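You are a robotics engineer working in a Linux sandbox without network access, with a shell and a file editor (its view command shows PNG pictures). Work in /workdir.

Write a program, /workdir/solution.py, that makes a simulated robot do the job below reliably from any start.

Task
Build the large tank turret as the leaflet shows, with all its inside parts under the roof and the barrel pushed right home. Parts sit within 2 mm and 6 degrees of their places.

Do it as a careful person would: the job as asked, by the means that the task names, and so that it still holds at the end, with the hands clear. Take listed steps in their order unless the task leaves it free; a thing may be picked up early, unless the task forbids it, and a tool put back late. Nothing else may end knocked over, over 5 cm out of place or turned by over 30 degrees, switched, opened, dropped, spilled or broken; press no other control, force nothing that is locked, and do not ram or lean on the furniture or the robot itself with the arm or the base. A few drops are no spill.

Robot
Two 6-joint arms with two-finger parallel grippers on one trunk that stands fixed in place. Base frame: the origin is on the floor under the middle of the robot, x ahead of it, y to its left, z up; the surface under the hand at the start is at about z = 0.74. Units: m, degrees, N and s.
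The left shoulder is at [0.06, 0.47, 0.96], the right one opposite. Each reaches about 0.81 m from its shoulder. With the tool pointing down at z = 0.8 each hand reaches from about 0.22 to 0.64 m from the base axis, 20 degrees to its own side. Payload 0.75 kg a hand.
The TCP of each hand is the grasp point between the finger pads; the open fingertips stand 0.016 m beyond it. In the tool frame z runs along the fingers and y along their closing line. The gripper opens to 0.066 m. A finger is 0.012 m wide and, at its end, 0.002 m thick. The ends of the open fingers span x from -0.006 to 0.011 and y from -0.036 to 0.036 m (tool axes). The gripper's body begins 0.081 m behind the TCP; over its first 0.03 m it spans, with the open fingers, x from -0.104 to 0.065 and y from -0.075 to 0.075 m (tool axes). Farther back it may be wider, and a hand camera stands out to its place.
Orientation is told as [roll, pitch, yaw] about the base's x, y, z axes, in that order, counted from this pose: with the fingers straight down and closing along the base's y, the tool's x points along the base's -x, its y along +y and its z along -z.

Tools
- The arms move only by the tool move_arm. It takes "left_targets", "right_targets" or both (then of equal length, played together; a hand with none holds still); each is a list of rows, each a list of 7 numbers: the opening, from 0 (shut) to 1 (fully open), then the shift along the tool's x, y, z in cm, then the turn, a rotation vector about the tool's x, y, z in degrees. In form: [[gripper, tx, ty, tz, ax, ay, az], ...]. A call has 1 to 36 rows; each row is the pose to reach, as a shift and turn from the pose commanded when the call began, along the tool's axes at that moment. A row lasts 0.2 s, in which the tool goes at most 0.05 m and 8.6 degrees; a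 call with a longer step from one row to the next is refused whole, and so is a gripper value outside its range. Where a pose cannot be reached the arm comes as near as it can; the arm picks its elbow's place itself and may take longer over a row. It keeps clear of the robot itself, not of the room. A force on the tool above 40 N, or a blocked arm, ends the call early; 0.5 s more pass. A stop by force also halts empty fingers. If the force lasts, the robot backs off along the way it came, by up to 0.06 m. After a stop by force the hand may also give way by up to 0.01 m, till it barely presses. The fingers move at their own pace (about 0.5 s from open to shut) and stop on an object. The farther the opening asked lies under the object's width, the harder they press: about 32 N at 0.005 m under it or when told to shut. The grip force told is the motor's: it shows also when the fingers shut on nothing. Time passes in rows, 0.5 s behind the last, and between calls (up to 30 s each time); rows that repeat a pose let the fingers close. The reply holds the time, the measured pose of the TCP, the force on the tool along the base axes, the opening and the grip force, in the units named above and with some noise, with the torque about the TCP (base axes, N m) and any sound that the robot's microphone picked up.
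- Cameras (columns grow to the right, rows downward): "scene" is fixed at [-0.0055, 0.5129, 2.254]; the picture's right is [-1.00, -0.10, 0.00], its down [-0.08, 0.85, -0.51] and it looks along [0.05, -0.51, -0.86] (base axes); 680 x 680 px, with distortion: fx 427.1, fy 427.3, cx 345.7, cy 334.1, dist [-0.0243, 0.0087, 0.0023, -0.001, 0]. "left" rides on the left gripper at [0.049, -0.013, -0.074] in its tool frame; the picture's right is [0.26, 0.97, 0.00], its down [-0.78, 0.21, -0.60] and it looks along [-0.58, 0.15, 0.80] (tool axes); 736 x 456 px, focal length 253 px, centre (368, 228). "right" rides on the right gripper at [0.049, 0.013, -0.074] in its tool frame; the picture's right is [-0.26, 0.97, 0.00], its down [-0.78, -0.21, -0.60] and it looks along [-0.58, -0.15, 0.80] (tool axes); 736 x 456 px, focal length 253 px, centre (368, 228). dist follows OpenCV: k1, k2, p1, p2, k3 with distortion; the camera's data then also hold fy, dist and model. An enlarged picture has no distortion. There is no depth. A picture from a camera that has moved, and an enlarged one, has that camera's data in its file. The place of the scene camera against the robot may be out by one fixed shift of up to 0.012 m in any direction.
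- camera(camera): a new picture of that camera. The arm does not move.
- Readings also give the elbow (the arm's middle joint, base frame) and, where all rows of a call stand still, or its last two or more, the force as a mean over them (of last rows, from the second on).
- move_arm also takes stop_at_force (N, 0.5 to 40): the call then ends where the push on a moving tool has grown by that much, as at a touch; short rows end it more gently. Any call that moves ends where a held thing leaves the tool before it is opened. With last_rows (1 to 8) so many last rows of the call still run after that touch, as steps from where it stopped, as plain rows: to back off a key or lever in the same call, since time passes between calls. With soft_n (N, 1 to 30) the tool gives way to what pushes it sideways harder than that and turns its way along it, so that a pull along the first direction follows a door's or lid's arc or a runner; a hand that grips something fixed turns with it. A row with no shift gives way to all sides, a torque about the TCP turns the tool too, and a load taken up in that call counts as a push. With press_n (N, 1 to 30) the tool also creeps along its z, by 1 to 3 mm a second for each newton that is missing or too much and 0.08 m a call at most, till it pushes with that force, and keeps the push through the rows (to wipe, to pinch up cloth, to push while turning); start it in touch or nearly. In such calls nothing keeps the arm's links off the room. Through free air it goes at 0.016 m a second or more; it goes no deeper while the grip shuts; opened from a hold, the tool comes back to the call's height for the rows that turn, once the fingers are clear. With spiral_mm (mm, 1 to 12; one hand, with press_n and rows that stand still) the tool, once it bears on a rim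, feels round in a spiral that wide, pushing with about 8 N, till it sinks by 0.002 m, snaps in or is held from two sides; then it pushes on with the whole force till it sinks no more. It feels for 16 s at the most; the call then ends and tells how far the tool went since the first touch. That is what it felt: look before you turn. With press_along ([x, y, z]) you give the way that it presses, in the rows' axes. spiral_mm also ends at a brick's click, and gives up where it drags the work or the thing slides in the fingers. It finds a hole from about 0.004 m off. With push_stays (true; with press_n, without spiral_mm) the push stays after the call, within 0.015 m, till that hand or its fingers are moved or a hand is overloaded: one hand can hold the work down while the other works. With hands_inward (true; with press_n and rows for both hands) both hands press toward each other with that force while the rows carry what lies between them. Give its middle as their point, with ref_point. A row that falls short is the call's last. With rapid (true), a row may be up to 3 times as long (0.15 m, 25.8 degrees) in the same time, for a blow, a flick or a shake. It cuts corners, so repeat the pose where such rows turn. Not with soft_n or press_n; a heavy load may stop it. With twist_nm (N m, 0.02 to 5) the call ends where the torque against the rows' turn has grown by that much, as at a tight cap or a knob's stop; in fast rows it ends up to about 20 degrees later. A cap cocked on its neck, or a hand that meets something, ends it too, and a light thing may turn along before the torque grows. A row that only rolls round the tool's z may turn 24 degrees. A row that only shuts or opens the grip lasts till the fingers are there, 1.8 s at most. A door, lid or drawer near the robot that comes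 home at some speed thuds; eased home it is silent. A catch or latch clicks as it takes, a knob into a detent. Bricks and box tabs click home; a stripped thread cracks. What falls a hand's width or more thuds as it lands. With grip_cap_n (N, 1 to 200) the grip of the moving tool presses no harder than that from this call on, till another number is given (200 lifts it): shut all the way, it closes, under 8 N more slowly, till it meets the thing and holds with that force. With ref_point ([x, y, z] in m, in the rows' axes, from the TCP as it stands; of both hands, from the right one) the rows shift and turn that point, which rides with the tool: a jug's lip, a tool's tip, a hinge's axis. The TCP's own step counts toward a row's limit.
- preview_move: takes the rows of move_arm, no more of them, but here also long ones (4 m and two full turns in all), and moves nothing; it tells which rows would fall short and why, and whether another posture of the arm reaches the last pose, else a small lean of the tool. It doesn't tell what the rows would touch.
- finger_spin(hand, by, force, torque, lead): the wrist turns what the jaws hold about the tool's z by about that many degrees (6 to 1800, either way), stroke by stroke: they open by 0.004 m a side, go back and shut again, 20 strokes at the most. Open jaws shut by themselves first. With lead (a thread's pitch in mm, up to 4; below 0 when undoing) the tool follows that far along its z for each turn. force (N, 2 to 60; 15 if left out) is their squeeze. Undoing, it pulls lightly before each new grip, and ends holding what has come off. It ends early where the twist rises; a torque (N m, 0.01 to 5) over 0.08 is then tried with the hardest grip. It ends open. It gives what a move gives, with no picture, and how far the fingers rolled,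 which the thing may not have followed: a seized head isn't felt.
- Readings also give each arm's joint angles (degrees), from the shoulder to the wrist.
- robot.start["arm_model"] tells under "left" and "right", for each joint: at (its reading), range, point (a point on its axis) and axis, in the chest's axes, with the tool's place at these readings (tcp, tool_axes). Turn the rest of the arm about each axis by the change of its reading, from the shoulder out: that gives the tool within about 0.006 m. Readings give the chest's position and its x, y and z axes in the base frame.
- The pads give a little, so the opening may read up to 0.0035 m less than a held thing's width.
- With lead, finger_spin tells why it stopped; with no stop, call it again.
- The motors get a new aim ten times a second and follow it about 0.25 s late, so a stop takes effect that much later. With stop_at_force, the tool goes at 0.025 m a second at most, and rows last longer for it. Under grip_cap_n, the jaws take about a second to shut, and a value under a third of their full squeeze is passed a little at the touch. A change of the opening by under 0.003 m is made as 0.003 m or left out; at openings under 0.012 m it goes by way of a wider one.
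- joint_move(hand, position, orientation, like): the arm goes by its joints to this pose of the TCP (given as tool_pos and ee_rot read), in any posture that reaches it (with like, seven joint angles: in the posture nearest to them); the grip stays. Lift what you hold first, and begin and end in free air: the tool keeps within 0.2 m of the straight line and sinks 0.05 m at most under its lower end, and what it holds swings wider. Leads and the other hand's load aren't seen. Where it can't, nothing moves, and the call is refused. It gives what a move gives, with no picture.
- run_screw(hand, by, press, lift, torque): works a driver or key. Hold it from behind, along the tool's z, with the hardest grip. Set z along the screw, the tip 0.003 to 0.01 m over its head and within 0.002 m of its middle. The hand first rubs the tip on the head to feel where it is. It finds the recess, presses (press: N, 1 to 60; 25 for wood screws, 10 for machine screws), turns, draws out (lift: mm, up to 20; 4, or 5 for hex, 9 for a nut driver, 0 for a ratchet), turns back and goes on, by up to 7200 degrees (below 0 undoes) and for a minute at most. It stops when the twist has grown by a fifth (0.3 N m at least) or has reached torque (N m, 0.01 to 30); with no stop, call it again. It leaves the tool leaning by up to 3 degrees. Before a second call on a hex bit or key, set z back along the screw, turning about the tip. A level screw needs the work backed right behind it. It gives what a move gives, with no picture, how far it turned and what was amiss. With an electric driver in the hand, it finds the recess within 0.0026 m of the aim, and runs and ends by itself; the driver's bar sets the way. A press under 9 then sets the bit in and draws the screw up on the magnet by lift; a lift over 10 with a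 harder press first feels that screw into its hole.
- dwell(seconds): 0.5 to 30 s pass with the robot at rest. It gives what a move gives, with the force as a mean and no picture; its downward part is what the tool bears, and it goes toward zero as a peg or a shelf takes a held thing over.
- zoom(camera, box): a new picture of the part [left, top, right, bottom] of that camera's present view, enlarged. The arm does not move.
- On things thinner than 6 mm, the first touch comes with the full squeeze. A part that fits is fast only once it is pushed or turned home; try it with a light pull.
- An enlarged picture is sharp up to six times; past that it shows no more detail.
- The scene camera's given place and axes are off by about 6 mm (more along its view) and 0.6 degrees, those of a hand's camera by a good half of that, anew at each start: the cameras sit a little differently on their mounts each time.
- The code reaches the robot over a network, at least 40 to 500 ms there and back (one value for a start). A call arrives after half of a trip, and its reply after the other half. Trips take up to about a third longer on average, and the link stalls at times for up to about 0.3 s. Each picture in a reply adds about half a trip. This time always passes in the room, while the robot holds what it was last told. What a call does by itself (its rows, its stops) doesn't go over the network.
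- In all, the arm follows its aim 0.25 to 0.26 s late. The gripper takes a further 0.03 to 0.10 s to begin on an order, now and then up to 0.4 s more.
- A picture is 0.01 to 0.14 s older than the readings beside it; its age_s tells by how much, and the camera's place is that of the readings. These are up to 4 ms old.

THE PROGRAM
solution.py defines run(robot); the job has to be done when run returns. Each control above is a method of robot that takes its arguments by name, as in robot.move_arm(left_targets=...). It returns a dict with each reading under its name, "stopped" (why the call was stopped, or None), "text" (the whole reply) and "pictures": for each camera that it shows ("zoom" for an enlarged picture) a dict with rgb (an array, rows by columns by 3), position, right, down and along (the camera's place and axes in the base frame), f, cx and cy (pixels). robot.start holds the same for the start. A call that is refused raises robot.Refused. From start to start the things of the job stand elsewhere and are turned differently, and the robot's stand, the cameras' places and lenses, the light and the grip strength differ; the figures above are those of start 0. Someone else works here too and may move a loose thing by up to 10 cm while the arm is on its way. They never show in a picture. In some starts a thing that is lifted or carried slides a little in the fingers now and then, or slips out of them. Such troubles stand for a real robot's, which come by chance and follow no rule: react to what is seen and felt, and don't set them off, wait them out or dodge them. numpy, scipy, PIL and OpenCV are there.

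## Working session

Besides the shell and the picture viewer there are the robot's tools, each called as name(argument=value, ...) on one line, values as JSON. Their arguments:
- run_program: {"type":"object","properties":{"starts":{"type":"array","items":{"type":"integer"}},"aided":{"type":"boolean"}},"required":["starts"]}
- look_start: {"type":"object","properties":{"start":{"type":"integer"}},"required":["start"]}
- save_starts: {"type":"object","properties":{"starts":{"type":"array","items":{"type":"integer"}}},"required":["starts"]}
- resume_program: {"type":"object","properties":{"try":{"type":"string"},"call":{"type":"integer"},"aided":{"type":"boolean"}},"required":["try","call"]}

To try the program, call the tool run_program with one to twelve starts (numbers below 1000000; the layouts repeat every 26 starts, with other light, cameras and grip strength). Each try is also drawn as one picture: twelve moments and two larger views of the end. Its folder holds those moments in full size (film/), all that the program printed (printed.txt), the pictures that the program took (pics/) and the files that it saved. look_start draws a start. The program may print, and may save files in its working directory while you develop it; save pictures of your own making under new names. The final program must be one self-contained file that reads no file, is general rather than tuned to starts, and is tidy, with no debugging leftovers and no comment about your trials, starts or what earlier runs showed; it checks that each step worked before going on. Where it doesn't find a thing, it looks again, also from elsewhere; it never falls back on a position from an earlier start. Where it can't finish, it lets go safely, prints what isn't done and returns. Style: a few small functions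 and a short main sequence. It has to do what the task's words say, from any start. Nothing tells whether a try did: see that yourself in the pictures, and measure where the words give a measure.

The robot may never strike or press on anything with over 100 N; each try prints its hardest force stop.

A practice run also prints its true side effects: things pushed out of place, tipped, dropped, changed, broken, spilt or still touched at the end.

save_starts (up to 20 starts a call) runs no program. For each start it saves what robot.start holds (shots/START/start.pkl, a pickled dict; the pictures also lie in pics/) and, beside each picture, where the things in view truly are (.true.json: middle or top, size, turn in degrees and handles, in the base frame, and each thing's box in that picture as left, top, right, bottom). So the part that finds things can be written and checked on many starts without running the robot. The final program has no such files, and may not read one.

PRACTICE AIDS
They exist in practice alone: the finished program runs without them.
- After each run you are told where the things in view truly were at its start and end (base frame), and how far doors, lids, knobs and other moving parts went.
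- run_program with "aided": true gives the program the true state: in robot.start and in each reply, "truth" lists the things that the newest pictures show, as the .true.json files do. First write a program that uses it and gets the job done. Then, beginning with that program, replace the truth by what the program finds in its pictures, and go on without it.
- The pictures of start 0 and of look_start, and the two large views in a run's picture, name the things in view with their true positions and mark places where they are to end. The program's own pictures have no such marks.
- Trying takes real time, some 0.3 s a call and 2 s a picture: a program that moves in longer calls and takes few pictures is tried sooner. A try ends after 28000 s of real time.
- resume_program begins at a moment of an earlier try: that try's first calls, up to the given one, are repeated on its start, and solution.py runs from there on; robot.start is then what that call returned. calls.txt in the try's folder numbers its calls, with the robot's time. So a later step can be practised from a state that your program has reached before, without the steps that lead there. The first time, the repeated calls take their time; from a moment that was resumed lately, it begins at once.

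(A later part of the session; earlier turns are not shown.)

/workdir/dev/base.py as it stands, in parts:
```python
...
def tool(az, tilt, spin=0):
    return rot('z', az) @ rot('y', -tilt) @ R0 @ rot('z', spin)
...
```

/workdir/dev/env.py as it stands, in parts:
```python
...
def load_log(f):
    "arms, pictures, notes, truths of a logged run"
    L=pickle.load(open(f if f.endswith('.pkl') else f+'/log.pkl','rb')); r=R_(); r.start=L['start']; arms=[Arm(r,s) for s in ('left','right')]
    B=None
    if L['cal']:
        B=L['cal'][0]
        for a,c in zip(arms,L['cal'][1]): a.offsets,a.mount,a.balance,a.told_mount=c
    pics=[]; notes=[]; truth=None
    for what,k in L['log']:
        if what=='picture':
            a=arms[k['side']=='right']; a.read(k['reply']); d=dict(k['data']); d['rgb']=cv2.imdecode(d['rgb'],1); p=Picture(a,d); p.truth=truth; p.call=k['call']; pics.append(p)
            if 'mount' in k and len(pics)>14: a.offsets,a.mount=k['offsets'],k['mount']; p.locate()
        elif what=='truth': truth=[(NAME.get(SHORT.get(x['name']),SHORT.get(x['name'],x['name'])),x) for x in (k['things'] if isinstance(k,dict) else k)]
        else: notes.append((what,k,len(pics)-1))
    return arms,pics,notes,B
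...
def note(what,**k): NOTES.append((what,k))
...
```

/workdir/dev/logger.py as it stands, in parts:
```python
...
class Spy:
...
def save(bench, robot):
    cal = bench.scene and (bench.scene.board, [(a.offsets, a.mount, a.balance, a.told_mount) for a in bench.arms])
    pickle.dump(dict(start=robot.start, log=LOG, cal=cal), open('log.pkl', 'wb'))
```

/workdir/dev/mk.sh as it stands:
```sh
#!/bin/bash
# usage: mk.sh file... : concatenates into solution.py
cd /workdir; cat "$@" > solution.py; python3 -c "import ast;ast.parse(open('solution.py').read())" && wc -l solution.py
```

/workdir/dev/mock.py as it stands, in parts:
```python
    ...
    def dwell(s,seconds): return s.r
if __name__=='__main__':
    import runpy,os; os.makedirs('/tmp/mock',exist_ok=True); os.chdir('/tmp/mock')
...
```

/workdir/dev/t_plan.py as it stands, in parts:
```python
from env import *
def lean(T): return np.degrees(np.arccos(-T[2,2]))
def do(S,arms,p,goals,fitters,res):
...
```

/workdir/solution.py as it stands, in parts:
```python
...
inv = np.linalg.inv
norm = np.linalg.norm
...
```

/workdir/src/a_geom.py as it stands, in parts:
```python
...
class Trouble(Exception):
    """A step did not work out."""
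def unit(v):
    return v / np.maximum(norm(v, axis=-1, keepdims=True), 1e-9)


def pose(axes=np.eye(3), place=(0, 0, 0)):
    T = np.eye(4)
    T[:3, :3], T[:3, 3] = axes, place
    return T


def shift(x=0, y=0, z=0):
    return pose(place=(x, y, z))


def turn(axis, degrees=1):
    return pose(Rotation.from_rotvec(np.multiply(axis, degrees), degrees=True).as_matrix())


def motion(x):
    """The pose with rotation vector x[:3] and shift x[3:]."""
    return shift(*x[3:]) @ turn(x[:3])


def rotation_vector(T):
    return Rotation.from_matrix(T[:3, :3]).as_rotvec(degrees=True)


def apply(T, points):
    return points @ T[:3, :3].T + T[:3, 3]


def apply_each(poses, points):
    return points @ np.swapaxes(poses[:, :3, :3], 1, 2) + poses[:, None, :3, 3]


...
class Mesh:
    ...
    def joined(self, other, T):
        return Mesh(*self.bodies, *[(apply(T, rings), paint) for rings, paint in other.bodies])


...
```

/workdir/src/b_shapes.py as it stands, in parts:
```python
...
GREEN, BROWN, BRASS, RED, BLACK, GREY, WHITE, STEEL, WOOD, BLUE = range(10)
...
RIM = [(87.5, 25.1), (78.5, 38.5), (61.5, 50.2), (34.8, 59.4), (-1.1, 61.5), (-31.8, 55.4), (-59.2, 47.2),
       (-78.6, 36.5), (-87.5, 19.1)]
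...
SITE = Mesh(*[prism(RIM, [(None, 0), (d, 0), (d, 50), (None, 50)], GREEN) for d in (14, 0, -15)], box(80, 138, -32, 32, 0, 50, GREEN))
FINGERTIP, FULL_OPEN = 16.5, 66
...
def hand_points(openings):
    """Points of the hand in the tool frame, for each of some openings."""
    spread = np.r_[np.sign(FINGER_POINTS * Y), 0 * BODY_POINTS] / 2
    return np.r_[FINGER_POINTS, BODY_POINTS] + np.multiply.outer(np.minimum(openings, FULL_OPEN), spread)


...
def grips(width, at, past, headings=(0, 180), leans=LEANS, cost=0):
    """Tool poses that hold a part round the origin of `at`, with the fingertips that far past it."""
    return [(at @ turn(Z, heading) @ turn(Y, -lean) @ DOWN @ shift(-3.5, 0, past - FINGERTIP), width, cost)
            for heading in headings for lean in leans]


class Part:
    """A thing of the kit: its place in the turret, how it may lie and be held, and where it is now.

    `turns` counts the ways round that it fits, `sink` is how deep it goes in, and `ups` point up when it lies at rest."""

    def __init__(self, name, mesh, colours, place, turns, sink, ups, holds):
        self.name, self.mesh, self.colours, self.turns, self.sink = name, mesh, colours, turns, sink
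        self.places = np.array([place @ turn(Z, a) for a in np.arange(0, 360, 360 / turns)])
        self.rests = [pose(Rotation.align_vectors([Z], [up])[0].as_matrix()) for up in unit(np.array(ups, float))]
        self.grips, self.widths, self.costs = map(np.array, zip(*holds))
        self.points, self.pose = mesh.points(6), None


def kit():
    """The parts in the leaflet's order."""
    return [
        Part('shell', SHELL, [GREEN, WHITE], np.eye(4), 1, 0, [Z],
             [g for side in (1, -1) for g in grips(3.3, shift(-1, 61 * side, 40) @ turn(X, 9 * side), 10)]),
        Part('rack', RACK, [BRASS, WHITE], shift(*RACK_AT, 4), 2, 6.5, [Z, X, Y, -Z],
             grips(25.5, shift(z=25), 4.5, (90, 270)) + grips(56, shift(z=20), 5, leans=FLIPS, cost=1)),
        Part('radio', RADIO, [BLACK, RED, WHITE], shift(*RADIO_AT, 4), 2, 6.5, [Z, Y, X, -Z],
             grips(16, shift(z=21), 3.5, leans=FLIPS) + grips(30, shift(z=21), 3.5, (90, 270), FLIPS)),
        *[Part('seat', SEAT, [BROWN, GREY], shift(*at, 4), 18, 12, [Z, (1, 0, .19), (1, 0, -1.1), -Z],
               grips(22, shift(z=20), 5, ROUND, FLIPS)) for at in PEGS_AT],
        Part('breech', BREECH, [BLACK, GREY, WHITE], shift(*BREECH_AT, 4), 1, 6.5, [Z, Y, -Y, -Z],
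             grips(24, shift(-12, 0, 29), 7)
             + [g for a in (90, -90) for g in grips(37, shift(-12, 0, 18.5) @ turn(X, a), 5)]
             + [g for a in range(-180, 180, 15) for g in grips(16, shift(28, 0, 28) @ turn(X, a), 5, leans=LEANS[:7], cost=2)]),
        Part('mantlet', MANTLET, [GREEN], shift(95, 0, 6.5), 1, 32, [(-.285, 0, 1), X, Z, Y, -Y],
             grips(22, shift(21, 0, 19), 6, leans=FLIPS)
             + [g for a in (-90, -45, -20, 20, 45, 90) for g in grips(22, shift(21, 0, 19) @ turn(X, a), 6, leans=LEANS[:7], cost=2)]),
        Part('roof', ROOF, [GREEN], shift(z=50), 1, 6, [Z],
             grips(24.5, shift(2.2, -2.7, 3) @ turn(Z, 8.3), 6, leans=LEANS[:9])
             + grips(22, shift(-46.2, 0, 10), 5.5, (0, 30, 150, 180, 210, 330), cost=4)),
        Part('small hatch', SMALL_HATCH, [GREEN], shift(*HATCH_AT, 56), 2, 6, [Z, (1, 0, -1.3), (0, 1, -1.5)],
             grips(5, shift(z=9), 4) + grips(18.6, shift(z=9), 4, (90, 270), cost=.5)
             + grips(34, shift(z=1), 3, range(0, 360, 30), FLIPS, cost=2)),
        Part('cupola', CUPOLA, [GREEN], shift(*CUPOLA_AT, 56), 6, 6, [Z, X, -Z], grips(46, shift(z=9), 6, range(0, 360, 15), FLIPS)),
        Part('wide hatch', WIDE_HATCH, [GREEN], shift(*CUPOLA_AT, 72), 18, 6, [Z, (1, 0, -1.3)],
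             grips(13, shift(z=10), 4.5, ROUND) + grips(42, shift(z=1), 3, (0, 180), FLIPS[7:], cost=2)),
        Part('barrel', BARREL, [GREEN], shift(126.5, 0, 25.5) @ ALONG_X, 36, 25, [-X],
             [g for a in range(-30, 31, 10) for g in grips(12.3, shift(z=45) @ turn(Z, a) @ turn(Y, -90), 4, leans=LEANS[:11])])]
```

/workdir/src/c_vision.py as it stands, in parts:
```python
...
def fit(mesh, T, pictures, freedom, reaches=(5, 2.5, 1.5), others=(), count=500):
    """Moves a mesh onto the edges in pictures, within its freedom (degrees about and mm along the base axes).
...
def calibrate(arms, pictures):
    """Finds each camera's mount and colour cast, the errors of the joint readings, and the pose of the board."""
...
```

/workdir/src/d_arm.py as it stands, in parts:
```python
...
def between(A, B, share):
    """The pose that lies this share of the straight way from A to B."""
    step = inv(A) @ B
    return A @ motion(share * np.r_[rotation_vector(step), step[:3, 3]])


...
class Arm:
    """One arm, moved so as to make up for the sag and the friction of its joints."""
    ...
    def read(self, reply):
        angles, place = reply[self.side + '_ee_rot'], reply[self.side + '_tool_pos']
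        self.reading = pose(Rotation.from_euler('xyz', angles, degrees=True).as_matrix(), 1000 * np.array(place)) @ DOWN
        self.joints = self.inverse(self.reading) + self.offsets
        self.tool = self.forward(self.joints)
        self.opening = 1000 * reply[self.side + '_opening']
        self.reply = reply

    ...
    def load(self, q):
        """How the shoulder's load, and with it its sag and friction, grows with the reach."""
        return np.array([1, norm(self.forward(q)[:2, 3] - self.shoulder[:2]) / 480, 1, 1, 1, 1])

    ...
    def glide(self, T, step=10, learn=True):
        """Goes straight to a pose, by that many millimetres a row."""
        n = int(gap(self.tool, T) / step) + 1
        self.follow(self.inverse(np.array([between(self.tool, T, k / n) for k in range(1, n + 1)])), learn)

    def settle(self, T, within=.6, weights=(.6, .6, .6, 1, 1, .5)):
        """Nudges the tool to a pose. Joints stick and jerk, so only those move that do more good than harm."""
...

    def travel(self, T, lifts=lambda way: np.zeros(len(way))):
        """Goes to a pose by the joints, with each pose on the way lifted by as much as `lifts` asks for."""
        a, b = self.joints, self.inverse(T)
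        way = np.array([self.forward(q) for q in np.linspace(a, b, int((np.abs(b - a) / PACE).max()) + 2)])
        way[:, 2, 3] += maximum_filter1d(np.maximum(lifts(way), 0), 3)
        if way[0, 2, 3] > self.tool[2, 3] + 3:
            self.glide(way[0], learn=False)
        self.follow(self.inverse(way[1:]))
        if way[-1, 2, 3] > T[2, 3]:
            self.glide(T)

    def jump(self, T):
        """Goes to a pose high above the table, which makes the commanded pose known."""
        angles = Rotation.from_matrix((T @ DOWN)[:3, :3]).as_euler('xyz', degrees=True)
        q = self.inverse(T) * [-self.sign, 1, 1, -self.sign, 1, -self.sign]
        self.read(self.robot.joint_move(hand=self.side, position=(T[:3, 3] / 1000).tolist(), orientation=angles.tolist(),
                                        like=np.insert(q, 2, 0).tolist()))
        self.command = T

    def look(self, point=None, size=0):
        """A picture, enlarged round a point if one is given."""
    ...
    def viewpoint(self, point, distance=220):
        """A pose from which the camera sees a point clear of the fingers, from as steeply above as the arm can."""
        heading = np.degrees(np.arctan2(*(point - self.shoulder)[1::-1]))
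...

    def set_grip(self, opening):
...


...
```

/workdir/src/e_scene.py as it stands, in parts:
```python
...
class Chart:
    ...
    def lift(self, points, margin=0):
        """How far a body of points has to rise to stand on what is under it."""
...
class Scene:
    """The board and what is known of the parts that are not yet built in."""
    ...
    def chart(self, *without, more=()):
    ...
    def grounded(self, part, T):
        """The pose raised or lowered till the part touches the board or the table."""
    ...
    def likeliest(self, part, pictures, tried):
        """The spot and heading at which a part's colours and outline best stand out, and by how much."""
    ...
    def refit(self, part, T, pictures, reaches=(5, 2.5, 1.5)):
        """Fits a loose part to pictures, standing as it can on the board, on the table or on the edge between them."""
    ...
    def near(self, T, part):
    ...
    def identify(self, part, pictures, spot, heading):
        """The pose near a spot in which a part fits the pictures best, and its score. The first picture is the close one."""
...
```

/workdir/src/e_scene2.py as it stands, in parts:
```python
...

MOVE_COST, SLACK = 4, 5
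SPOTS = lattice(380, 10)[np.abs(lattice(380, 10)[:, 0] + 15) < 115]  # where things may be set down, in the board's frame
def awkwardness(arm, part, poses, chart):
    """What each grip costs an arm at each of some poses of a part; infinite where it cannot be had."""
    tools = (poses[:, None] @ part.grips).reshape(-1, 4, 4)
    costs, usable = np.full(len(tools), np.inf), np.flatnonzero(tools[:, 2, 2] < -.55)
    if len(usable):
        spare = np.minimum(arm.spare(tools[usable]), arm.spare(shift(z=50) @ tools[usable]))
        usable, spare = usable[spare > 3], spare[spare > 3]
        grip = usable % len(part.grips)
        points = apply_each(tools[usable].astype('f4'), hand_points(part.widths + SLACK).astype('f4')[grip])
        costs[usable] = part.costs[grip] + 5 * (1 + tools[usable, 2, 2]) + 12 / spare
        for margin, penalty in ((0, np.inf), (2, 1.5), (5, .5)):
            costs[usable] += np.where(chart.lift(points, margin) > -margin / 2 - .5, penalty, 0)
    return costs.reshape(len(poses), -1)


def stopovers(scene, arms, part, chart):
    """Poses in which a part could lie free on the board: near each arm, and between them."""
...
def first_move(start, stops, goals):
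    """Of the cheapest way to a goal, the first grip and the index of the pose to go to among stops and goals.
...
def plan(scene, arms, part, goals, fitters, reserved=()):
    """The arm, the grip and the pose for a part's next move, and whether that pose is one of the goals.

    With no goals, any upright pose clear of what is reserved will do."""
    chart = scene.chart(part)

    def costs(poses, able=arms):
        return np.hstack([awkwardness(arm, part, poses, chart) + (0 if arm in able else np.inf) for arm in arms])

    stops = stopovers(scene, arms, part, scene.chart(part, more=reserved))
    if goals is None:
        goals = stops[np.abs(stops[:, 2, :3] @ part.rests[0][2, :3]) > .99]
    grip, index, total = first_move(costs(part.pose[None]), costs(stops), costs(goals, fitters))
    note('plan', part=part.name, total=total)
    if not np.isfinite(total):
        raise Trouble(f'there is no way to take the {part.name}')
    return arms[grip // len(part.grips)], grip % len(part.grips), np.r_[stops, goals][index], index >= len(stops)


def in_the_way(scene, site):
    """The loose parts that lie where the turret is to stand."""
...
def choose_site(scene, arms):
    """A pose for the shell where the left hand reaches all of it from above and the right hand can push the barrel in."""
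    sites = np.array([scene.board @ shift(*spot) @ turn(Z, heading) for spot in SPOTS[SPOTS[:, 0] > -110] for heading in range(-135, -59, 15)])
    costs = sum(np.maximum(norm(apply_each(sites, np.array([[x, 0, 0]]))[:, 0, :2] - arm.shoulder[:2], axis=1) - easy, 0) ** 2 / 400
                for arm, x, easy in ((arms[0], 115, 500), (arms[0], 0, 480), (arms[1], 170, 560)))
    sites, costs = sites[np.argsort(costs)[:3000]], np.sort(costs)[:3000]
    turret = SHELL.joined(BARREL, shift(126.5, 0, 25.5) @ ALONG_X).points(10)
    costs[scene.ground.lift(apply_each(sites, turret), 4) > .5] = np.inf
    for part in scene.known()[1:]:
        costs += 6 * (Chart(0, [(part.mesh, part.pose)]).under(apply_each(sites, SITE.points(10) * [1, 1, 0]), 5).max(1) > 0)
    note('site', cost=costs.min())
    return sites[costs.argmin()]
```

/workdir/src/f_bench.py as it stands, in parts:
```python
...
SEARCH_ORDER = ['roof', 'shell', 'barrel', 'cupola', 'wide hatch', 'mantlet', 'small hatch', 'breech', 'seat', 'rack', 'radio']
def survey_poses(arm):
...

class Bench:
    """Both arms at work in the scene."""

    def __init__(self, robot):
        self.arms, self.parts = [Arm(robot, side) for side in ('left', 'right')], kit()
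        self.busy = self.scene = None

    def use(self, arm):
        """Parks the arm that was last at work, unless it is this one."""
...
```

```bash
cd /workdir && python3 - <<'EOF'
s=open('src/b_shapes.py').read()
s=s.replace("""             [g for side in (1, -1) for g in grips(3.3, shift(-1, 61 * side, 40) @ turn(X, 9 * side), 10)]),
""","""             [g for a, b in zip(RIM[2:15], RIM[3:16]) for g in wall_grips(np.r_[a, 40], np.r_[b, 40])]),
""")
s=s.replace('''class Part:
''','''def wall_grips(a, b):
    """Grips on the shell's wall between two of its corners; they cost more where the shell would swing in them."""
    at = shift(*(a + b) / 2) @ turn(Z, np.degrees(np.arctan2(*(a - b)[1::-1])))
    return grips(3.3, at @ turn(X, 9), 10, cost=abs(at[:3, 0] @ at[:3, 3]) / 12)


class Part:
''')
open('src/b_shapes.py','w').write(s)
s=open('src/e_scene2.py').read()
s=s.replace("""    stops = stopovers(scene, arms, part, scene.chart(part, more=reserved))
    if goals is None:
        goals = stops[np.abs(stops[:, 2, :3] @ part.rests[0][2, :3]) > .99]
    grip, index, total = first_move(costs(part.pose[None]), costs(stops), costs(goals, fitters))
""","""    stops = stopovers(scene, arms, part, scene.chart(part, more=reserved))
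    if goals is None:
        goals = stops[np.abs(stops[:, 2, :3] @ part.rests[0][2, :3]) > .99]
    start, ends = costs(part.pose[None]), costs(goals, fitters)
    if (start + ends).min() < MOVE_COST:
        stops = stops[:1]
    grip, index, total = first_move(start, costs(stops), ends)
""")
s=s.replace("""    sites, costs = sites[np.argsort(costs)[:3000]]""","""    costs[sites[:, 0, 3] + 370 * sites[:, 0, 0] < ROBOT_FRONT] = np.inf
    sites, costs = sites[np.argsort(costs)[:3000]]""")
s=s.replace("range(-135, -59, 15)","range(-130, -59, 10)").replace("MOVE_COST, SLACK = 4, 5","MOVE_COST, SLACK, ROBOT_FRONT = 4, 5, 250")
s=s.replace("return costs.reshape(len(poses), -1)","return costs.reshape(len(poses), len(part.grips))")
open('src/e_scene2.py','w').write(s)
EOF
cd dev && sed -i 's/np.arccos(-T\[2,2\])/np.arccos(min(1,-T[2,2]))/' t_plan.py && (python3 t_plan.py $(seq 0 12) > /tmp/a.txt & python3 t_plan.py $(seq 13 25) > /tmp/b.txt; wait; cat /tmp/a.txt /tmp/b.txt)
```

```text
0 board [535. -50.] site [435. 170.] -120 cost 12.6 | clear radio L0>0/w16; clear seat L0>0/w22; shell L35>35/w3(10) L9>9/w3; rack L16>16/w56(8); radio L16>16/w30; seat R16>16/w22(8) L8>8/w22; seat L0>0/w22; breec L8>8/w24; mantl R16>16/w22(9) L16>0/w22; roof L16>16/w24; small R16>16/w5(9) L16>16/w5; cupol R16>16/w46(8) L16>16/w46; wide  R16>16/w13(8) L16>16/w13; barre R8>8/w12; 41 s
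1 board [435.   0.] site [355. 190.] -100 cost 6.0 | clear radio L0>0/w30; shell L9>9/w3; rack L0>0/w26; radio L16>16/w30; seat L0>0/w22; seat R8>8/w22(7) L8>8/w22; breec L0>0/w24; mantl R9>9/w22(8) L16>0/w22; roof L0>0/w24; small R8>8/w5 L8>8/w5; cupol R8>8/w46 L0>0/w46; wide  R8>8/w13 L8>8/w13; barre R13>13/w12; 33 s
2 board [485.  50.] site [385. 190.] -110 cost 0.1 | shell L12>12/w3; rack L0>0/w26; radio L16>16/w30; seat L0>0/w22; seat R8>8/w22(7) L8>8/w22; breec L8>8/w24; mantl R16>16/w22(8) L16>0/w22; roof L0>0/w24; small R16>16/w5 L8>8/w5; cupol R16>16/w46(8) L16>16/w46; wide  R8>8/w13 L8>8/w13; barre R8>8/w12; 28 s
3 board [485.   0.] site [385. 180.] -110 cost 6.0 | clear rack L0>0/w26; shell L12>12/w3; rack L0>0/w26; radio L16>16/w30; seat L0>0/w22; seat L8>8/w22; breec L0>0/w24; mantl R27>27/w22(9) L16>0/w22; roof L0>0/w24; small R16>16/w19(9) L16>16/w5; cupol R16>16/w46(8) L16>16/w46; wide  R16>16/w13(7) L16>16/w13; barre R25>25/w12; 30 s
4 board [435. -50.] site [335. 140.] -90 cost 7.3 | clear seat L0>0/w22; shell L12>12/w3; rack R8>8/w26(10) L8>8/w26; radio L16>16/w30; seat L8>8/w22; seat L8>8/w22; breec L0>0/w24; mantl R9>9/w22(8) L24>8/w22; roof L0>0/w24; small hatch ?; cupol R0>0/w46 L0>0/w46; wide  R8>8/w13 L16>16/w13; barre R13>8/w12; 28 s
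5 board [485.  50.] site [385. 110.] -110 cost 11.9 | clear seat L0>0/w22; shell L12>12/w3; rack L38>52/w56(14) L0>0/w26; radio L16>16/w30; seat L36>23/w22(18) L36>43/w22 L8>8/w22; seat L0>0/w22; breec L0>0/w24; mantl R19>19/w22(15) L16>0/w22; roof L0>0/w24; small R16>16/w19(9) L16>16/w5; cupol R16>16/w46(10) L16>16/w46; wide  R16>16/w13(9) L16>16/w13; barre R8>8/w12; 33 s
6 board [535.  50.] site [445. 180.] -120 cost 1.8 | shell L18>18/w3; rack L34>34/w56(11); radio L16>16/w30; seat L14>14/w22(15) L45>34/w22; seat ?; breec L0>0/w24; mantl L36>36/w22(11) L16>0/w22; roof L0>0/w24; small R25>25/w5(10) L16>16/w5; cupol R25>25/w46(10) L16>16/w46; wide  R25>25/w13(9) L25>25/w13; barre R16>16/w12; 27 s
7 board [485.   0.] site [385. 180.] -110 cost 0.0 | shell L12>12/w3; rack L0>0/w26; radio L16>16/w30; seat L25>25/w22; seat R8>8/w22 L8>8/w22; breec L0>0/w24; mantl R24>24/w22(10) L16>0/w22; roof L0>0/w24; small R8>8/w5(8) L8>8/w5; cupol R8>8/w46(8) L8>8/w46; wide  R8>8/w13 L8>8/w13; barre R8>8/w12; 26 s
8 board [485.   0.] site [385. 180.] -110 cost 6.0 | clear seat L0>0/w22; shell L12>12/w3; rack R25>25/w26(16) L25>25/w56; radio L25>25/w30; seat R16>16/w22(9) L16>16/w22; seat L0>0/w22; breec L0>0/w24; mantl L9>9/w22(7) L16>0/w22; roof L0>0/w24; small L25>25/w5; cupol R8>8/w46(8) L8>8/w46; wide  R8>8/w13 L8>8/w13; barre R8>8/w12; 29 s
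9 board [485.   0.] site [385. 180.] -110 cost 6.0 | clear breech L8>8/w24; shell L12>12/w3; rack L25>25/w56(8); radio L16>16/w30; seat L0>0/w22; seat L16>16/w22; breec L0>0/w24; mantl R8>8/w22(8) L16>0/w22; roof L0>0/w24; small R8>8/w5 L8>8/w5; cupol R8>8/w46(8) L8>8/w46; wide  R8>8/w13 L8>8/w13; barre R8>8/w12; 29 s
10 board [435.  50.] site [335. 160.] -100 cost 6.0 | clear radio L0>0/w16; shell L9>9/w3; rack R8>8/w26(8) L0>0/w26; radio L16>16/w30; seat L0>0/w22; seat L11>11/w22(10) L45>34/w22; breec L0>0/w24; mantl R9>9/w22(8) L16>0/w22; roof L0>0/w24; small R8>8/w5 L8>8/w5; cupol R8>8/w46(7) L0>0/w46; wide  R8>8/w13 L8>8/w13; barre R8>8/w12; 31 s
11 board [535. 150.] site [435. 220.] -120 cost 25.7 | clear rack L0>0/w26; clear radio L0>0/w30; clear breech L8>8/w24; shell L12>12/w3; rack L0>0/w26; radio L16>16/w30; seat L8>8/w22; seat ?; breec L0>0/w24; mantl L16>0/w22; roof L0>0/w24; small R16>16/w19(10) L34>34/w5; cupol R16>16/w46(11) L34>34/w46; wide  R16>16/w13(9) L25>25/w13; barre R27>25/w12; 27 s
12 board [535.   0.] site [435. 200.] -120 cost 15.6 | clear seat L0>0/w22; clear seat L0>0/w22; shell L26>26/w3(8) L9>9/w3; rack L25>25/w56(9); radio L16>16/w30; seat L8>8/w22; seat L0>0/w22; breec L0>0/w24; mantl R27>27/w22(10) L16>0/w22; roof L0>0/w24; small R16>16/w5(7) L8>8/w5; cupol R8>8/w46(8) L0>0/w46; wide  R16>16/w13(8) L8>8/w13; barre R16>16/w12; 30 s
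13 board [435. -50.] site [435. 180.] -120 cost 7.1 | clear roof FAIL!!!; shell L12>12/w3; rack L8>8/w26; radio L16>16/w30; seat L8>8/w22; seat FAIL!!!; breec L8>8/w24; mantl R8>8/w22(7) L16>0/w22; roof FAIL!!!; small R8>8/w5 L0>0/w5; cupol R8>8/w46 L0>0/w46; wide  R0>0/w13 L8>8/w13; barre R13>8/w12; 38 s
14 board [485.   0.] site [385. 180.] -110 cost 6.0 | clear rack L0>0/w26; shell L12>12/w3; rack L0>0/w26; radio L16>16/w30; seat L0>0/w22; seat L34>34/w22; breec L0>0/w24; mantl R16>16/w22(8) L16>0/w22; roof L0>0/w24; small R8>8/w5 L8>8/w5; cupol R8>8/w46(7) L0>0/w46; wide  R8>8/w13 L8>8/w13; barre R10>0/w12; 36 s
15 board [535. -50.] site [435. 170.] -120 cost 6.6 | clear rack L0>0/w26; shell L44>44/w3(10) L9>9/w3; rack L0>0/w26; radio L16>16/w30; seat L25>25/w22; seat R16>16/w22(8) L16>16/w22; breec L0>0/w24; mantl L16>0/w22; roof L25>25/w24; small R16>16/w5(8) L16>16/w5; cupol R16>16/w46(8) L16>16/w46; wide  R16>16/w13(8) L16>16/w13; barre R8>8/w12; 34 s
16 board [535. -50.] site [435. 170.] -120 cost 18.6 | clear radio L0>0/w16; clear seat L8>8/w22; clear breech L0>0/w24; shell L35>35/w3(10) L9>9/w3; rack L25>25/w56(9); radio L16>16/w30; seat L8>8/w22; seat L0>0/w22; breec L0>0/w24; mantl R27>27/w22(11) L16>0/w22; roof L16>16/w24; small R25>25/w5(10) L16>16/w5; cupol R16>16/w46(9) L16>16/w46; wide  R16>16/w13(8) L16>16/w13; barre R8>8/w12; 35 s
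17 board [485.   0.] site [385. 220.] -110 cost 8.8 | clear breech L0>0/w24; shell L12>12/w3; rack L8>8/w26; radio L16>16/w30; seat L0>0/w22; seat L8>8/w22; breec L0>0/w24; mantl R8>8/w22(8) L16>0/w22; roof L0>0/w24; small R8>8/w5 L8>8/w5; cupol R8>8/w46 L0>0/w46; wide  R8>8/w13 L8>8/w13; barre R19>16/w12; 29 s
18 board [485.   0.] site [385. 180.] -110 cost 6.0 | clear rack L0>0/w26; shell L12>12/w3; rack L0>0/w26; radio L16>16/w30; seat L0>0/w22; seat ?; breec L0>0/w24; mantl L9>9/w22(7) L16>0/w22; roof L0>0/w24; small R8>8/w5 L8>8/w5; cupol R8>8/w46(7) L0>0/w46; wide  R8>8/w13 L8>8/w13; barre R8>8/w12; 29 sTraceback (most recent call last):
  File "/workdir/dev/t_plan.py", line 13, in <module>
    t0=time.time(); arms,S=truth_scene(n); site=choose_site(S,arms); res=[(SITE,site)]
                           ~~~~~~~~~~~^^^
  File "/workdir/dev/env.py", line 73, in truth_scene
    rest=p.rests[2 if x['tilt']>120 else 1 if x['tilt']>60 else 0]
         ~~~~~~~^^^^^^^^^^^^^^^^^^^^^^^^^^^^^^^^^^^^^^^^^^^^^^^^^^
IndexError: list index out of range
```

```bash
cd /workdir && python3 - <<'EOF'
s=open('src/d_arm.py').read()
s=s.replace('''    def travel(self, T, lifts''','''    def push(self, T, lag=3, step=4):
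        """Goes straight toward a pose till something holds the tool back by `lag`; returns how far it stays short."""
        start, way = self.tool, T[:3, 3] - self.tool[:3, 3]
        for share in np.linspace(0, 1, int(norm(way) / step) + 2)[1:]:
            aim = between(start, T, share)
            self.glide(aim, 2, learn=False)
            note('push', lag=(aim - self.tool)[:3, 3] @ unit(way), off=(aim - self.tool)[:3, 3], force=self.reply[self.side + '_wrist_force'])
            if (aim - self.tool)[:3, 3] @ unit(way) > lag:
                break
        return (T - self.tool)[:3, 3] @ unit(way)

    def travel(self, T, lifts''')
open('src/d_arm.py','w').write(s)

s=open('src/f_bench.py').read()
i=s.index("class Bench:")
s=s[:i]+'''def level(T):
    return shift(*T[:3, 3]) @ turn(Z, np.degrees(np.arctan2(T[1, 0], T[0, 0])))


def backed(T, distance):
    """A tool pose drawn back upward, without sweeping the fingers sideways."""
    return shift(*distance * unit(Z - T[2, 1] * T[:3, 1])) @ T


class Bench:
    """Both arms at work in the scene."""

    def __init__(self, robot):
        self.arms, self.parts = [Arm(robot, side) for side in ('left', 'right')], kit()
        self.turret, self.reserved = self.parts[0], []
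        self.busy = self.scene = self.held = None

    def use(self, arm):
        """Parks the arm that was last at work, unless it is this one."""
        if self.busy not in (arm, None):
            self.fly(self.busy, survey_poses(self.busy)[0])
        self.busy = arm
        return arm

    def fly(self, arm, T, part=None):
        """Takes a hand, and the part in it, over all that is known to stand on the way."""
        if self.scene is None:
            return self.use(arm).travel(T)
        chart, points = self.scene.chart(part), hand_points(arm.grip)
        if part:
            points = np.r_[points, apply(self.held, part.points)]

        def lifts(way):
            swept = apply_each(way, points)
            return np.maximum(chart.lift(swept, 14) + 15, self.scene.board[2, 3] + 45 - swept[..., 2].min(1))

        self.use(arm).travel(T, lifts)

    def survey(self):
        pictures = []
        for arm in self.arms:
            for T in survey_poses(arm):
                self.fly(arm, T)
                pictures.append(arm.look())
        return pictures

    def begin(self):
        for arm in self.arms:
            arm.jump(survey_poses(arm)[0])
        pictures = self.survey()
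        self.scene = Scene(calibrate(self.arms, pictures), self.parts)
        self.search(pictures)

    def close_look(self, point, size):
        arm = min(self.arms, key=lambda a: norm(point - a.shoulder) - 30 * (a is self.busy))
        self.fly(arm, arm.viewpoint(point))
        return arm.look(point, size)

    def search(self, pictures):
        """Finds the parts whose place is not known: picks likely spots in the pictures and looks at each from near."""
        for part in sorted(self.scene.parts, key=lambda p: SEARCH_ORDER.index(p.name)):
            tried = []
            while part.pose is None and len(tried) < 4:
                spot, heading, _ = self.scene.likeliest(part, pictures, tried)
                views = [self.close_look(spot, part.mesh.radius + 25)] + pictures
                rivals = {p.name: p for p in self.scene.parts if p.pose is None and abs(p.mesh.radius - part.mesh.radius) < 20
                          and (GREEN in p.colours) == (GREEN in part.colours)}
                (T, score), best = max(((self.scene.identify(p, views, spot, heading), p) for p in rivals.values()), key=lambda found: found[0][1])
                note('search', part=part.name, spot=spot, heading=heading, best=best.name, T=T, score=score)
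                if score > .24:
                    best.pose = T
                else:
                    tried.append(spot)

    def pick(self, arm, part, k):
        """Looks at a part from just above, and takes it with its grip number k."""
        grip, width = part.grips[k], part.widths[k]
        arm.set_grip(FULL_OPEN)
        self.fly(arm, backed(part.pose @ grip, 45))
        T, score = self.scene.refit(part, part.pose, [arm.look(apply(part.pose, part.mesh.middle), part.mesh.radius + 15)])
        note('pick', part=part.name, was=part.pose, T=T, score=score, grip=grip)
        if score < .2:
            part.pose = None
            raise Trouble(f'the {part.name} is no longer where it was')
        part.pose, chart = T, self.scene.chart(part)
        openings = width + np.arange(16, SLACK - 1, -1)
        free = chart.lift(apply(T @ grip, hand_points(openings)), 2) < 0
        arm.set_grip(openings[np.argmax(free | (openings == openings[-1]))])
        for distance in (14, 0):
            arm.glide(backed(T @ grip, distance), 6, learn=distance > 0)
            arm.settle(backed(T @ grip, distance), 1)
        arm.set_grip(0)
        miss = inv(T @ grip) @ arm.tool
        self.held = inv(grip @ motion(np.r_[rotation_vector(miss) * Y, miss[:3, 3] * (X + Z)]))
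        note('gripped', opening=arm.opening, width=width, miss=miss, held=self.held)
        if not -4.5 < arm.opening - width < 2:
            raise Trouble(f'the fingers did not close on the {part.name}')

    def sight(self, arm, part, turret=None):
        """Takes a picture to see how a part sits in the hand, and where the turret stands."""
        picture, others = arm.look(), []
        if turret:
            self.watch(picture, [(part.mesh, picture.tool @ self.held)])
            others = [(turret.mesh, turret.pose)]
        T, score = fit(part.mesh, picture.tool @ self.held, [picture], [2, 2, 2, .7, .7, .7], (4, 2, 1.2), others)
        note('sight', part=part.name, was=picture.tool @ self.held, T=T, score=score, opening=arm.opening)
        if score < .1:
            raise Trouble(f'the {part.name} has slipped')
        self.held = inv(picture.tool) @ T

    def watch(self, picture, others):
        turret = self.turret
        start = self.scene.grounded(turret, level(turret.pose))
        T, score = fit(turret.mesh, start, [picture], [.3, .3, 2, 3, 3, .7], (5, 2.5, 1.2), others, 1200)
        note('watch', was=turret.pose, T=T, score=score)
        turret.pose = T

    def release(self, arm, part, width):
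        part.pose, self.held = arm.tool @ self.held, None
        arm.set_grip(width + SLACK + 1)
        arm.glide(backed(arm.tool, 12), 3, learn=False)
        arm.glide(backed(arm.tool, 35))

    def put_down(self, arm, part, T, width):
        self.fly(arm, shift(z=12) @ T @ inv(self.held), part)
        self.sight(arm, part)
        arm.glide(shift(z=4) @ T @ inv(self.held), 4)
        arm.settle(shift(z=4) @ T @ inv(self.held), 1)
        arm.push(shift(z=-1.5) @ T @ inv(self.held))
        self.release(arm, part, width)

    def insert(self, arm, part, place, width):
        """Brings the part in the hand over its place by sight and pushes it home."""
        def aim(back):
            return self.turret.pose @ place @ shift(z=back) @ inv(self.held)

        high = part.sink + 12 if part.name == 'barrel' else max(part.sink + 12, 60 - place[2, 3])
        self.fly(arm, aim(high), part)
        self.sight(arm, part, self.turret)
        arm.settle(aim(high), 1)
        for _ in range(6):
            arm.glide(aim(part.sink + 3), 5)
            self.sight(arm, part, self.turret)
            settled = arm.settle(aim(part.sink + 2.5), .5)
            note('settled', ok=settled, off=(aim(part.sink + 2.5) - arm.tool)[:3, 3])
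            short = arm.push(aim(-2.5)) - 2.5
            note('insert', part=part.name, short=short)
            if short < 1.5:
                return self.release(arm, part, width)
        raise Trouble(f'the {part.name} does not go in')

    def check(self, arm, part, place):
        arm.set_grip(FULL_OPEN)
        picture = arm.look()
        self.watch(picture, [(part.mesh, self.turret.pose @ place)])
        T, score = fit(part.mesh, self.turret.pose @ place, [picture], [3, 3, 3, 1, 1, 1], (4, 2, 1.2), [(self.turret.mesh, self.turret.pose)])
        note('check', part=part.name, was=self.turret.pose @ place, T=T, score=score)

    def carry(self, part, goals):
        """Moves a part to one of some poses, by as many moves as it takes."""
        done = False
        while not done:
            arm, k, T, done = plan(self.scene, self.arms, part, goals, self.arms, self.reserved)
            self.pick(arm, part, k)
            self.put_down(arm, part, T, part.widths[k])

    def build_in(self, part):
        while True:
            fitters = self.arms[1:] if part.name == 'barrel' else self.arms[:1]
            arm, k, T, done = plan(self.scene, self.arms, part, self.turret.pose @ part.places, fitters, self.reserved)
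            place = inv(self.turret.pose) @ T
            self.pick(arm, part, k)
            if done:
                break
            self.put_down(arm, part, T, part.widths[k])
        self.insert(arm, part, place, part.widths[k])
        self.check(arm, part, place)
        self.turret.mesh = self.turret.mesh.joined(part.mesh, place)
        self.scene.parts.remove(part)

    def set_up_shell(self):
        site = choose_site(self.scene, self.arms)
        self.reserved = [(SITE, site)]
        for part in in_the_way(self.scene, site):
            self.carry(part, None)
        self.carry(self.turret, site[None])
'''
open('src/f_bench.py','w').write(s)
EOF
cat > dev/x_build.py <<'EOF'


def run(robot):
    bench = Bench(Spy(robot))
    try:
        bench.begin()
        bench.set_up_shell()
        for part in bench.parts[1:]:
            note('part', part=part.name, call=bench.arms[0].robot.calls)
            bench.build_in(part)
    except Trouble as trouble:
        print(trouble)
    finally:
        save(bench, robot)
    print([p.name for p in bench.scene.parts], round(time.process_time()))
EOF
cat > dev/report.py <<'EOF'
"prints the notes of a run"
from env import *
def d(k,a='was',b='T',mesh=None):
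    A,B=k[a],k[b]; m=mesh.middle if mesh else np.zeros(3)
    return f"d{(apply(B,m)-apply(A,m)).round(1)} r{rotation_vector(B@inv(A)).round(1)} s{k['score']:.2f}"
K={p.name:p for p in kit()}
def report(f,only=None):
    L=pickle.load(open(f+'/log.pkl','rb')); i=-1; line=''; on=only is None
    for what,k in L['log']:
        if what=='picture': i+=1; continue
        if what=='truth': continue
        if what=='part' and only: on=k['part'] in only
        if not on: continue
        if what=='push': line+=f" {k['lag']:.1f}({norm(k['off'][:2]):.1f})"; continue
        if line: print('    push lag(side)',line); line=''
        if what in('pick','sight','check'): print(f"  {what} #{i} {k['part']}",d(k,mesh=K[k['part']].mesh),k.get('opening',''))
        elif what=='watch': print(f"  watch #{i}",d(k))
        elif what=='gripped': print(f"  gripped {k['opening']:.1f}/{k['width']} miss",k['miss'][:3,3].round(1),rotation_vector(k['miss']).round(1))
        elif what=='search':
            if k['score']<.3: print('  search',i,k['part'],k['best'],round(k['score'],2))
        else: print('  ' if what!='part' else '',what,{a:(b.round(1) if hasattr(b,'round') else b) for a,b in k.items()})
if __name__=='__main__': report(sys.argv[1],sys.argv[2:] or None)
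EOF
dev/mk.sh src/*.py dev/logger.py dev/x_build.py
```

```text
1153 solution.py
```

run_program(starts=[2], aided=true)

```text
start 2: the program ran to its end; ended at 217 s after 79 calls; force stops 0; side effects: cast shell is still touched; picture: runs/018_start2/film.png
truly, at the start (base frame, m): model breech middle [0.314, 0.316, 0.762], turned 142.0 degrees; model radio middle [0.436, 0.376, 0.761], turned -91.0 degrees; stowage rack middle [0.499, 0.256, 0.763], turned 156.0 degrees; round turret seat middle [0.386, 0.044, 0.761], turned -127.0 degrees; round turret seat middle [0.504, -0.14, 0.761], turned 89.0 degrees; turret roof middle [0.562, 0.389, 0.76], turned 17.0 degrees; turret cupola middle [0.53, -0.233, 0.759], turned 73.0 degrees; wide cupola hatch middle [0.46, -0.294, 0.758], turned 165.0 degrees; small roof hatch middle [0.382, -0.357, 0.755], turned 101.0 degrees; turret mantlet middle [0.556, -0.142, 0.763], turned -130.0 degrees; model barrel middle [0.339, -0.164, 0.754], turned 107.0 degrees; turret project board middle [0.485, 0.05, 0.752], turned -90.0 degrees; large turret shell middle [0.54, 0.099, 0.773], turned -90.0 degrees
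truly, at the end (base frame, m): model breech middle [0.314, 0.316, 0.762], turned 142.0 degrees; model radio middle [0.436, 0.376, 0.761], turned -91.0 degrees; stowage rack middle [0.499, 0.256, 0.763], turned 156.0 degrees; round turret seat middle [0.386, 0.044, 0.761], turned -127.0 degrees; round turret seat middle [0.504, -0.14, 0.761], turned 89.0 degrees; turret roof middle [0.562, 0.389, 0.76], turned 17.0 degrees; turret cupola middle [0.53, -0.233, 0.759], turned 73.0 degrees; wide cupola hatch middle [0.46, -0.294, 0.758], turned 165.0 degrees; small roof hatch middle [0.382, -0.357, 0.755], turned 101.0 degrees; turret mantlet middle [0.556, -0.142, 0.763], turned -130.0 degrees; model barrel middle [0.339, -0.164, 0.754], turned 107.0 degrees; large turret shell middle [0.54, 0.099, 0.773], turned -90.0 degrees; turret project board middle [0.485, 0.05, 0.752], turned -90.0 degrees; turret leaflet middle [0.772, 0.008, 0.873], turned -83.0 degrees; duster middle [0.581, -0.612, 0.756], its own corners [[0.523, -0.676, 0.741], [0.483, -0.604, 0.743], [0.667, -0.594, 0.741], [0.647, -0.681, 0.741]], 27% lying open
the fingers did not close on the shell
['shell', 'rack', 'radio', 'seat', 'seat', 'breech', 'mantlet', 'roof', 'small hatch', 'cupola', 'wide hatch', 'barrel'] 43
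```

```bash
cd /workdir && python3 dev/report.py runs/018_start2; tail -15 runs/018_start2/calls.txt | cut -c1-200; ls runs/018_start2/pics | tail -3
```

```text
   site {'cost': np.float64(0.0)}
   plan {'part': 'shell', 'total': np.float64(1.8)}
  pick #26 shell d[ 0.4 -0.   0.7] r[-0.3  0.   0.1] s0.57 
  gripped 6.2/3.3 miss [-0.  -0.8 -1.4] [ 0.3  0.1 -0.2]
65 178.7 s move_arm
66 179.1 s zoom
67 185.4 s move_arm
68 185.7 s zoom
69 191.5 s move_arm
70 191.9 s zoom
71 200.1 s move_arm
72 204.2 s move_arm
73 205.8 s move_arm
74 206.2 s zoom
75 208.1 s move_arm
76 210.8 s move_arm
77 212.8 s move_arm
78 214.8 s move_arm
79 216.5 s move_arm
093_zoom.png
098_zoom.json
098_zoom.png
```

```bash
cd /workdir && sed -i 's/return grips(3.3, at @ turn(X, 9), 10/return grips(6, at @ turn(X, 9), 10/' src/b_shapes.py && cat >> dev/logger.py <<'EOF'


def checkpoint(bench, name):
    arms = [{k: v for k, v in vars(a).items() if k not in ('robot', 'reply')} for a in bench.arms]
    note('state', name=name, call=bench.arms[0].robot.calls, arms=arms, board=bench.scene.board, busy=bench.arms.index(bench.busy),
         poses=[p.pose for p in bench.parts], loose=[p in bench.scene.parts for p in bench.parts], site=bench.reserved[0][1] if bench.reserved else None)
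EOF
sed -i "s/            note('part', part=part.name, call=bench.arms\[0\].robot.calls)/            note('part', part=part.name, call=bench.arms[0].robot.calls); checkpoint(bench, part.name)/" dev/x_build.py
sed -i "s/        if what=='truth': continue/        if what in('truth','state'): continue/" dev/report.py
dev/mk.sh src/*.py dev/logger.py dev/x_build.py
```

```text
1159 solution.py
```

run_program(starts=[2], aided=true)

```text
start 2: the program ran to its end; ended at 574 s after 254 calls; force stops 0; side effects: none; picture: runs/019_start2/film.png
truly, at the start (base frame, m): model breech middle [0.314, 0.316, 0.762], turned 142.0 degrees; model radio middle [0.436, 0.376, 0.761], turned -91.0 degrees; stowage rack middle [0.499, 0.256, 0.763], turned 156.0 degrees; round turret seat middle [0.386, 0.044, 0.761], turned -127.0 degrees; round turret seat middle [0.504, -0.14, 0.761], turned 89.0 degrees; turret roof middle [0.562, 0.389, 0.76], turned 17.0 degrees; turret cupola middle [0.53, -0.233, 0.759], turned 73.0 degrees; wide cupola hatch middle [0.46, -0.294, 0.758], turned 165.0 degrees; small roof hatch middle [0.382, -0.357, 0.755], turned 101.0 degrees; turret mantlet middle [0.556, -0.142, 0.763], turned -130.0 degrees; model barrel middle [0.339, -0.164, 0.754], turned 107.0 degrees; turret project board middle [0.485, 0.05, 0.752], turned -90.0 degrees; large turret shell middle [0.54, 0.099, 0.773], turned -90.0 degrees
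truly, at the end (base frame, m): model breech middle [0.314, 0.316, 0.762], turned 142.0 degrees; model radio middle [0.413, 0.143, 0.765], turned 68.0 degrees; stowage rack middle [0.411, 0.233, 0.767], turned 68.0 degrees; round turret seat middle [0.423, 0.184, 0.765], turned -121.0 degrees; round turret seat middle [0.514, -0.045, 0.761], turned 91.0 degrees; turret roof middle [0.562, 0.389, 0.76], turned 17.0 degrees; turret cupola middle [0.53, -0.233, 0.759], turned 73.0 degrees; wide cupola hatch middle [0.46, -0.294, 0.758], turned 165.0 degrees; small roof hatch middle [0.382, -0.358, 0.754], turned 101.0 degrees; turret mantlet middle [0.556, -0.142, 0.763], turned -130.0 degrees; model barrel middle [0.339, -0.164, 0.754], turned 107.0 degrees; turret project board middle [0.485, 0.05, 0.752], turned -90.0 degrees; turret leaflet middle [0.772, 0.008, 0.873], turned -83.0 degrees; large turret shell middle [0.388, 0.178, 0.773], turned -112.0 degrees
the seat is no longer where it was
['shell', 'seat', 'breech', 'mantlet', 'roof', 'small hatch', 'cupola', 'wide hatch', 'barrel'] 43
```

```bash
cd /workdir; python3 dev/report.py runs/019_start2
```

```text
   site {'cost': np.float64(0.0)}
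   plan {'part': 'shell', 'total': np.float64(1.8)}
  pick #26 shell d[ 0.4 -0.3  1.4] r[-0.3  0.4  0.1] s0.58 
  gripped 5.9/6 miss [-0.7 -0.6 -1. ] [ 0.1 -0.  -0.1]
  sight #27 shell d[-0.1  0.4 -0.7] r[ 2.9 -1.9  1.4] s0.22 5.8999999999999995
    push lag(side)  3.9(1.8)
 part {'part': 'rack', 'call': 98}
   plan {'part': 'rack', 'total': np.float64(4.0)}
  pick #28 rack d[ 0.4 -0.2 -0.5] r[-0.2 -0.4 -0.1] s0.50 
  gripped 24.2/25.5 miss [ 0.7 -0.2 -0.8] [ 0.1  0.3 -0.1]
  watch #29 d[ 0.   0.6 -5.5] r[-0.5 -0.  -1.9] s0.48
  sight #29 rack d[-0.5 -1.   0.4] r[-1.7  0.8 -0.2] s0.31 24.2
  watch #30 d[-0.2 -0.2  0.9] r[-0.1 -0.1 -0.3] s0.47
  sight #30 rack d[ 0.5  0.3 -0.1] r[ 0.2 -0.6 -1. ] s0.23 24.2
   settled {'ok': True, 'off': array([ 0. , -0.4,  0.3])}
    push lag(side)  0.0(0.4) -0.7(0.2) 2.5(1.0)
   insert {'part': 'rack', 'short': np.float64(0.0)}
  watch #31 d[ 0.8  0.3 -0.1] r[0.5 0.  0.2] s0.53
  check #31 rack d[ 0.7 -0.1 -0.6] r[-1.   0.7  0.4] s0.26 
 part {'part': 'radio', 'call': 125}
   plan {'part': 'radio', 'total': np.float64(1.9)}
  pick #32 radio d[ 0.2  0.  -0. ] r[0.  0.2 0.1] s0.74 
  gripped 28.9/30 miss [ 0.  -0.3  1. ] [ 0.  0. -0.]
  watch #33 d[ 0.5 -0.3 -0.1] r[-0.2 -0.2  0.3] s0.54
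  sight #33 radio d[-0.3  0.4  0.3] r[-0.4  0.3  0.1] s0.58 28.9
  watch #34 d[-0.2 -0.7 -0.4] r[-0.6  0.  -0.2] s0.49
  sight #34 radio d[ 0.5 -0.2  0.3] r[-0.8 -1.9 -0.1] s0.65 28.9
   settled {'ok': False, 'off': array([-0. ,  0.1, -0.5])}
    push lag(side)  0.7(0.6) 3.4(2.5)
   insert {'part': 'radio', 'short': np.float64(4.9)}
  watch #35 d[ 0.2 -0.4  0.2] r[ 0.1  0.1 -0. ] s0.49
  sight #35 radio d[-0.4  0.2  0.2] r[0.8 1.9 0.1] s0.63 28.9
   settled {'ok': False, 'off': array([-0.7,  0. , -1.1])}
    push lag(side)  -0.1(0.8) 1.4(2.1) 4.4(3.1)
   insert {'part': 'radio', 'short': np.float64(5.1)}
  watch #36 d[ 1.4 -1.3  0.1] r[-0.1  0.   0.3] s0.51
  sight #36 radio d[-0.   0.   0.1] r[ 0.   0.2 -0. ] s0.66 28.9
   settled {'ok': True, 'off': array([-0.5, -0.1,  0.2])}
    push lag(side)  -0.0(0.7) 3.8(2.0)
   insert {'part': 'radio', 'short': np.float64(5.1)}
  watch #37 d[ 0.2 -1.1 -0.1] r[ 0.1 -0.  -0.1] s0.51
  sight #37 radio d[-0.  0.  0.] r[ 0.1  0.1 -0. ] s0.60 28.9
   settled {'ok': True, 'off': array([-0.1, -0.3,  0.2])}
    push lag(side)  1.0(0.3) 3.5(1.2)
   insert {'part': 'radio', 'short': np.float64(4.8)}
  watch #38 d[ 0.3 -1.1  0.2] r[-0.1 -0.1 -0.2] s0.49
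  sight #38 radio d[ 0.4 -0.2  0.1] r[-0.6 -1.6  0.1] s0.64 28.9
   settled {'ok': False, 'off': array([0.3, 0.5, 0.2])}
    push lag(side)  0.8(1.3) 3.5(1.0)
   insert {'part': 'radio', 'short': np.float64(4.7)}
  watch #39 d[-0.6  0.  -0.1] r[ 0.1  0.1 -0.2] s0.49
  sight #39 radio d[-0.3  0.1  0.1] r[ 0.6  1.5 -0. ] s0.64 28.9
   settled {'ok': False, 'off': array([-0.4,  0.1, -0.1])}
    push lag(side)  0.6(0.6) -0.6(0.9) 3.5(2.1)
   insert {'part': 'radio', 'short': np.float64(1.0)}
  watch #40 d[ 1.1 -1.7 -0.5] r[ 0.8 -0.3 -0.3] s0.51
  check #40 radio d[ 0.2 -0.2  0.4] r[-0.7 -1.4  0.2] s0.50 
 part {'part': 'seat', 'call': 214}
   plan {'part': 'seat', 'total': np.float64(1.6)}
  pick #41 seat d[-0.6 -0.8  0.1] r[-0.   0.   3.7] s0.66 
  gripped 20.3/22 miss [-0.4  0.8  0.9] [-0.5  0.1 -0.1]
  watch #42 d[-0.7  0.2  0.6] r[-0.1  0.5  0. ] s0.50
  sight #42 seat d[ 1.2 -0.1 -0.2] r[-0.3  1.   0. ] s0.54 20.299999999999997
  watch #43 d[ 0.5 -0.1  0.6] r[-0.1 -0.2  0. ] s0.50
  sight #43 seat d[0.1 0.1 0.1] r[-0.1 -0.   0. ] s0.51 20.299999999999997
   settled {'ok': True, 'off': array([ 0. ,  0.4, -0.3])}
    push lag(side)  -2.3(1.6) 0.5(0.3) -0.4(0.7) -0.3(0.5) 0.9(0.3)
   insert {'part': 'seat', 'short': np.float64(-1.6)}
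  watch #44 d[-0.9 -0.4 -0.4] r[-0.2  0.1 -0. ] s0.47
  check #44 seat d[ 0.2 -0.1 -0.3] r[0.  1.1 0. ] s0.75 
 part {'part': 'seat', 'call': 249}
   plan {'part': 'seat', 'total': np.float64(6.9)}
  pick #45 seat d[ 1.2  1.4 -0.1] r[ 0.1 -0.  18.9] s0.02 
```

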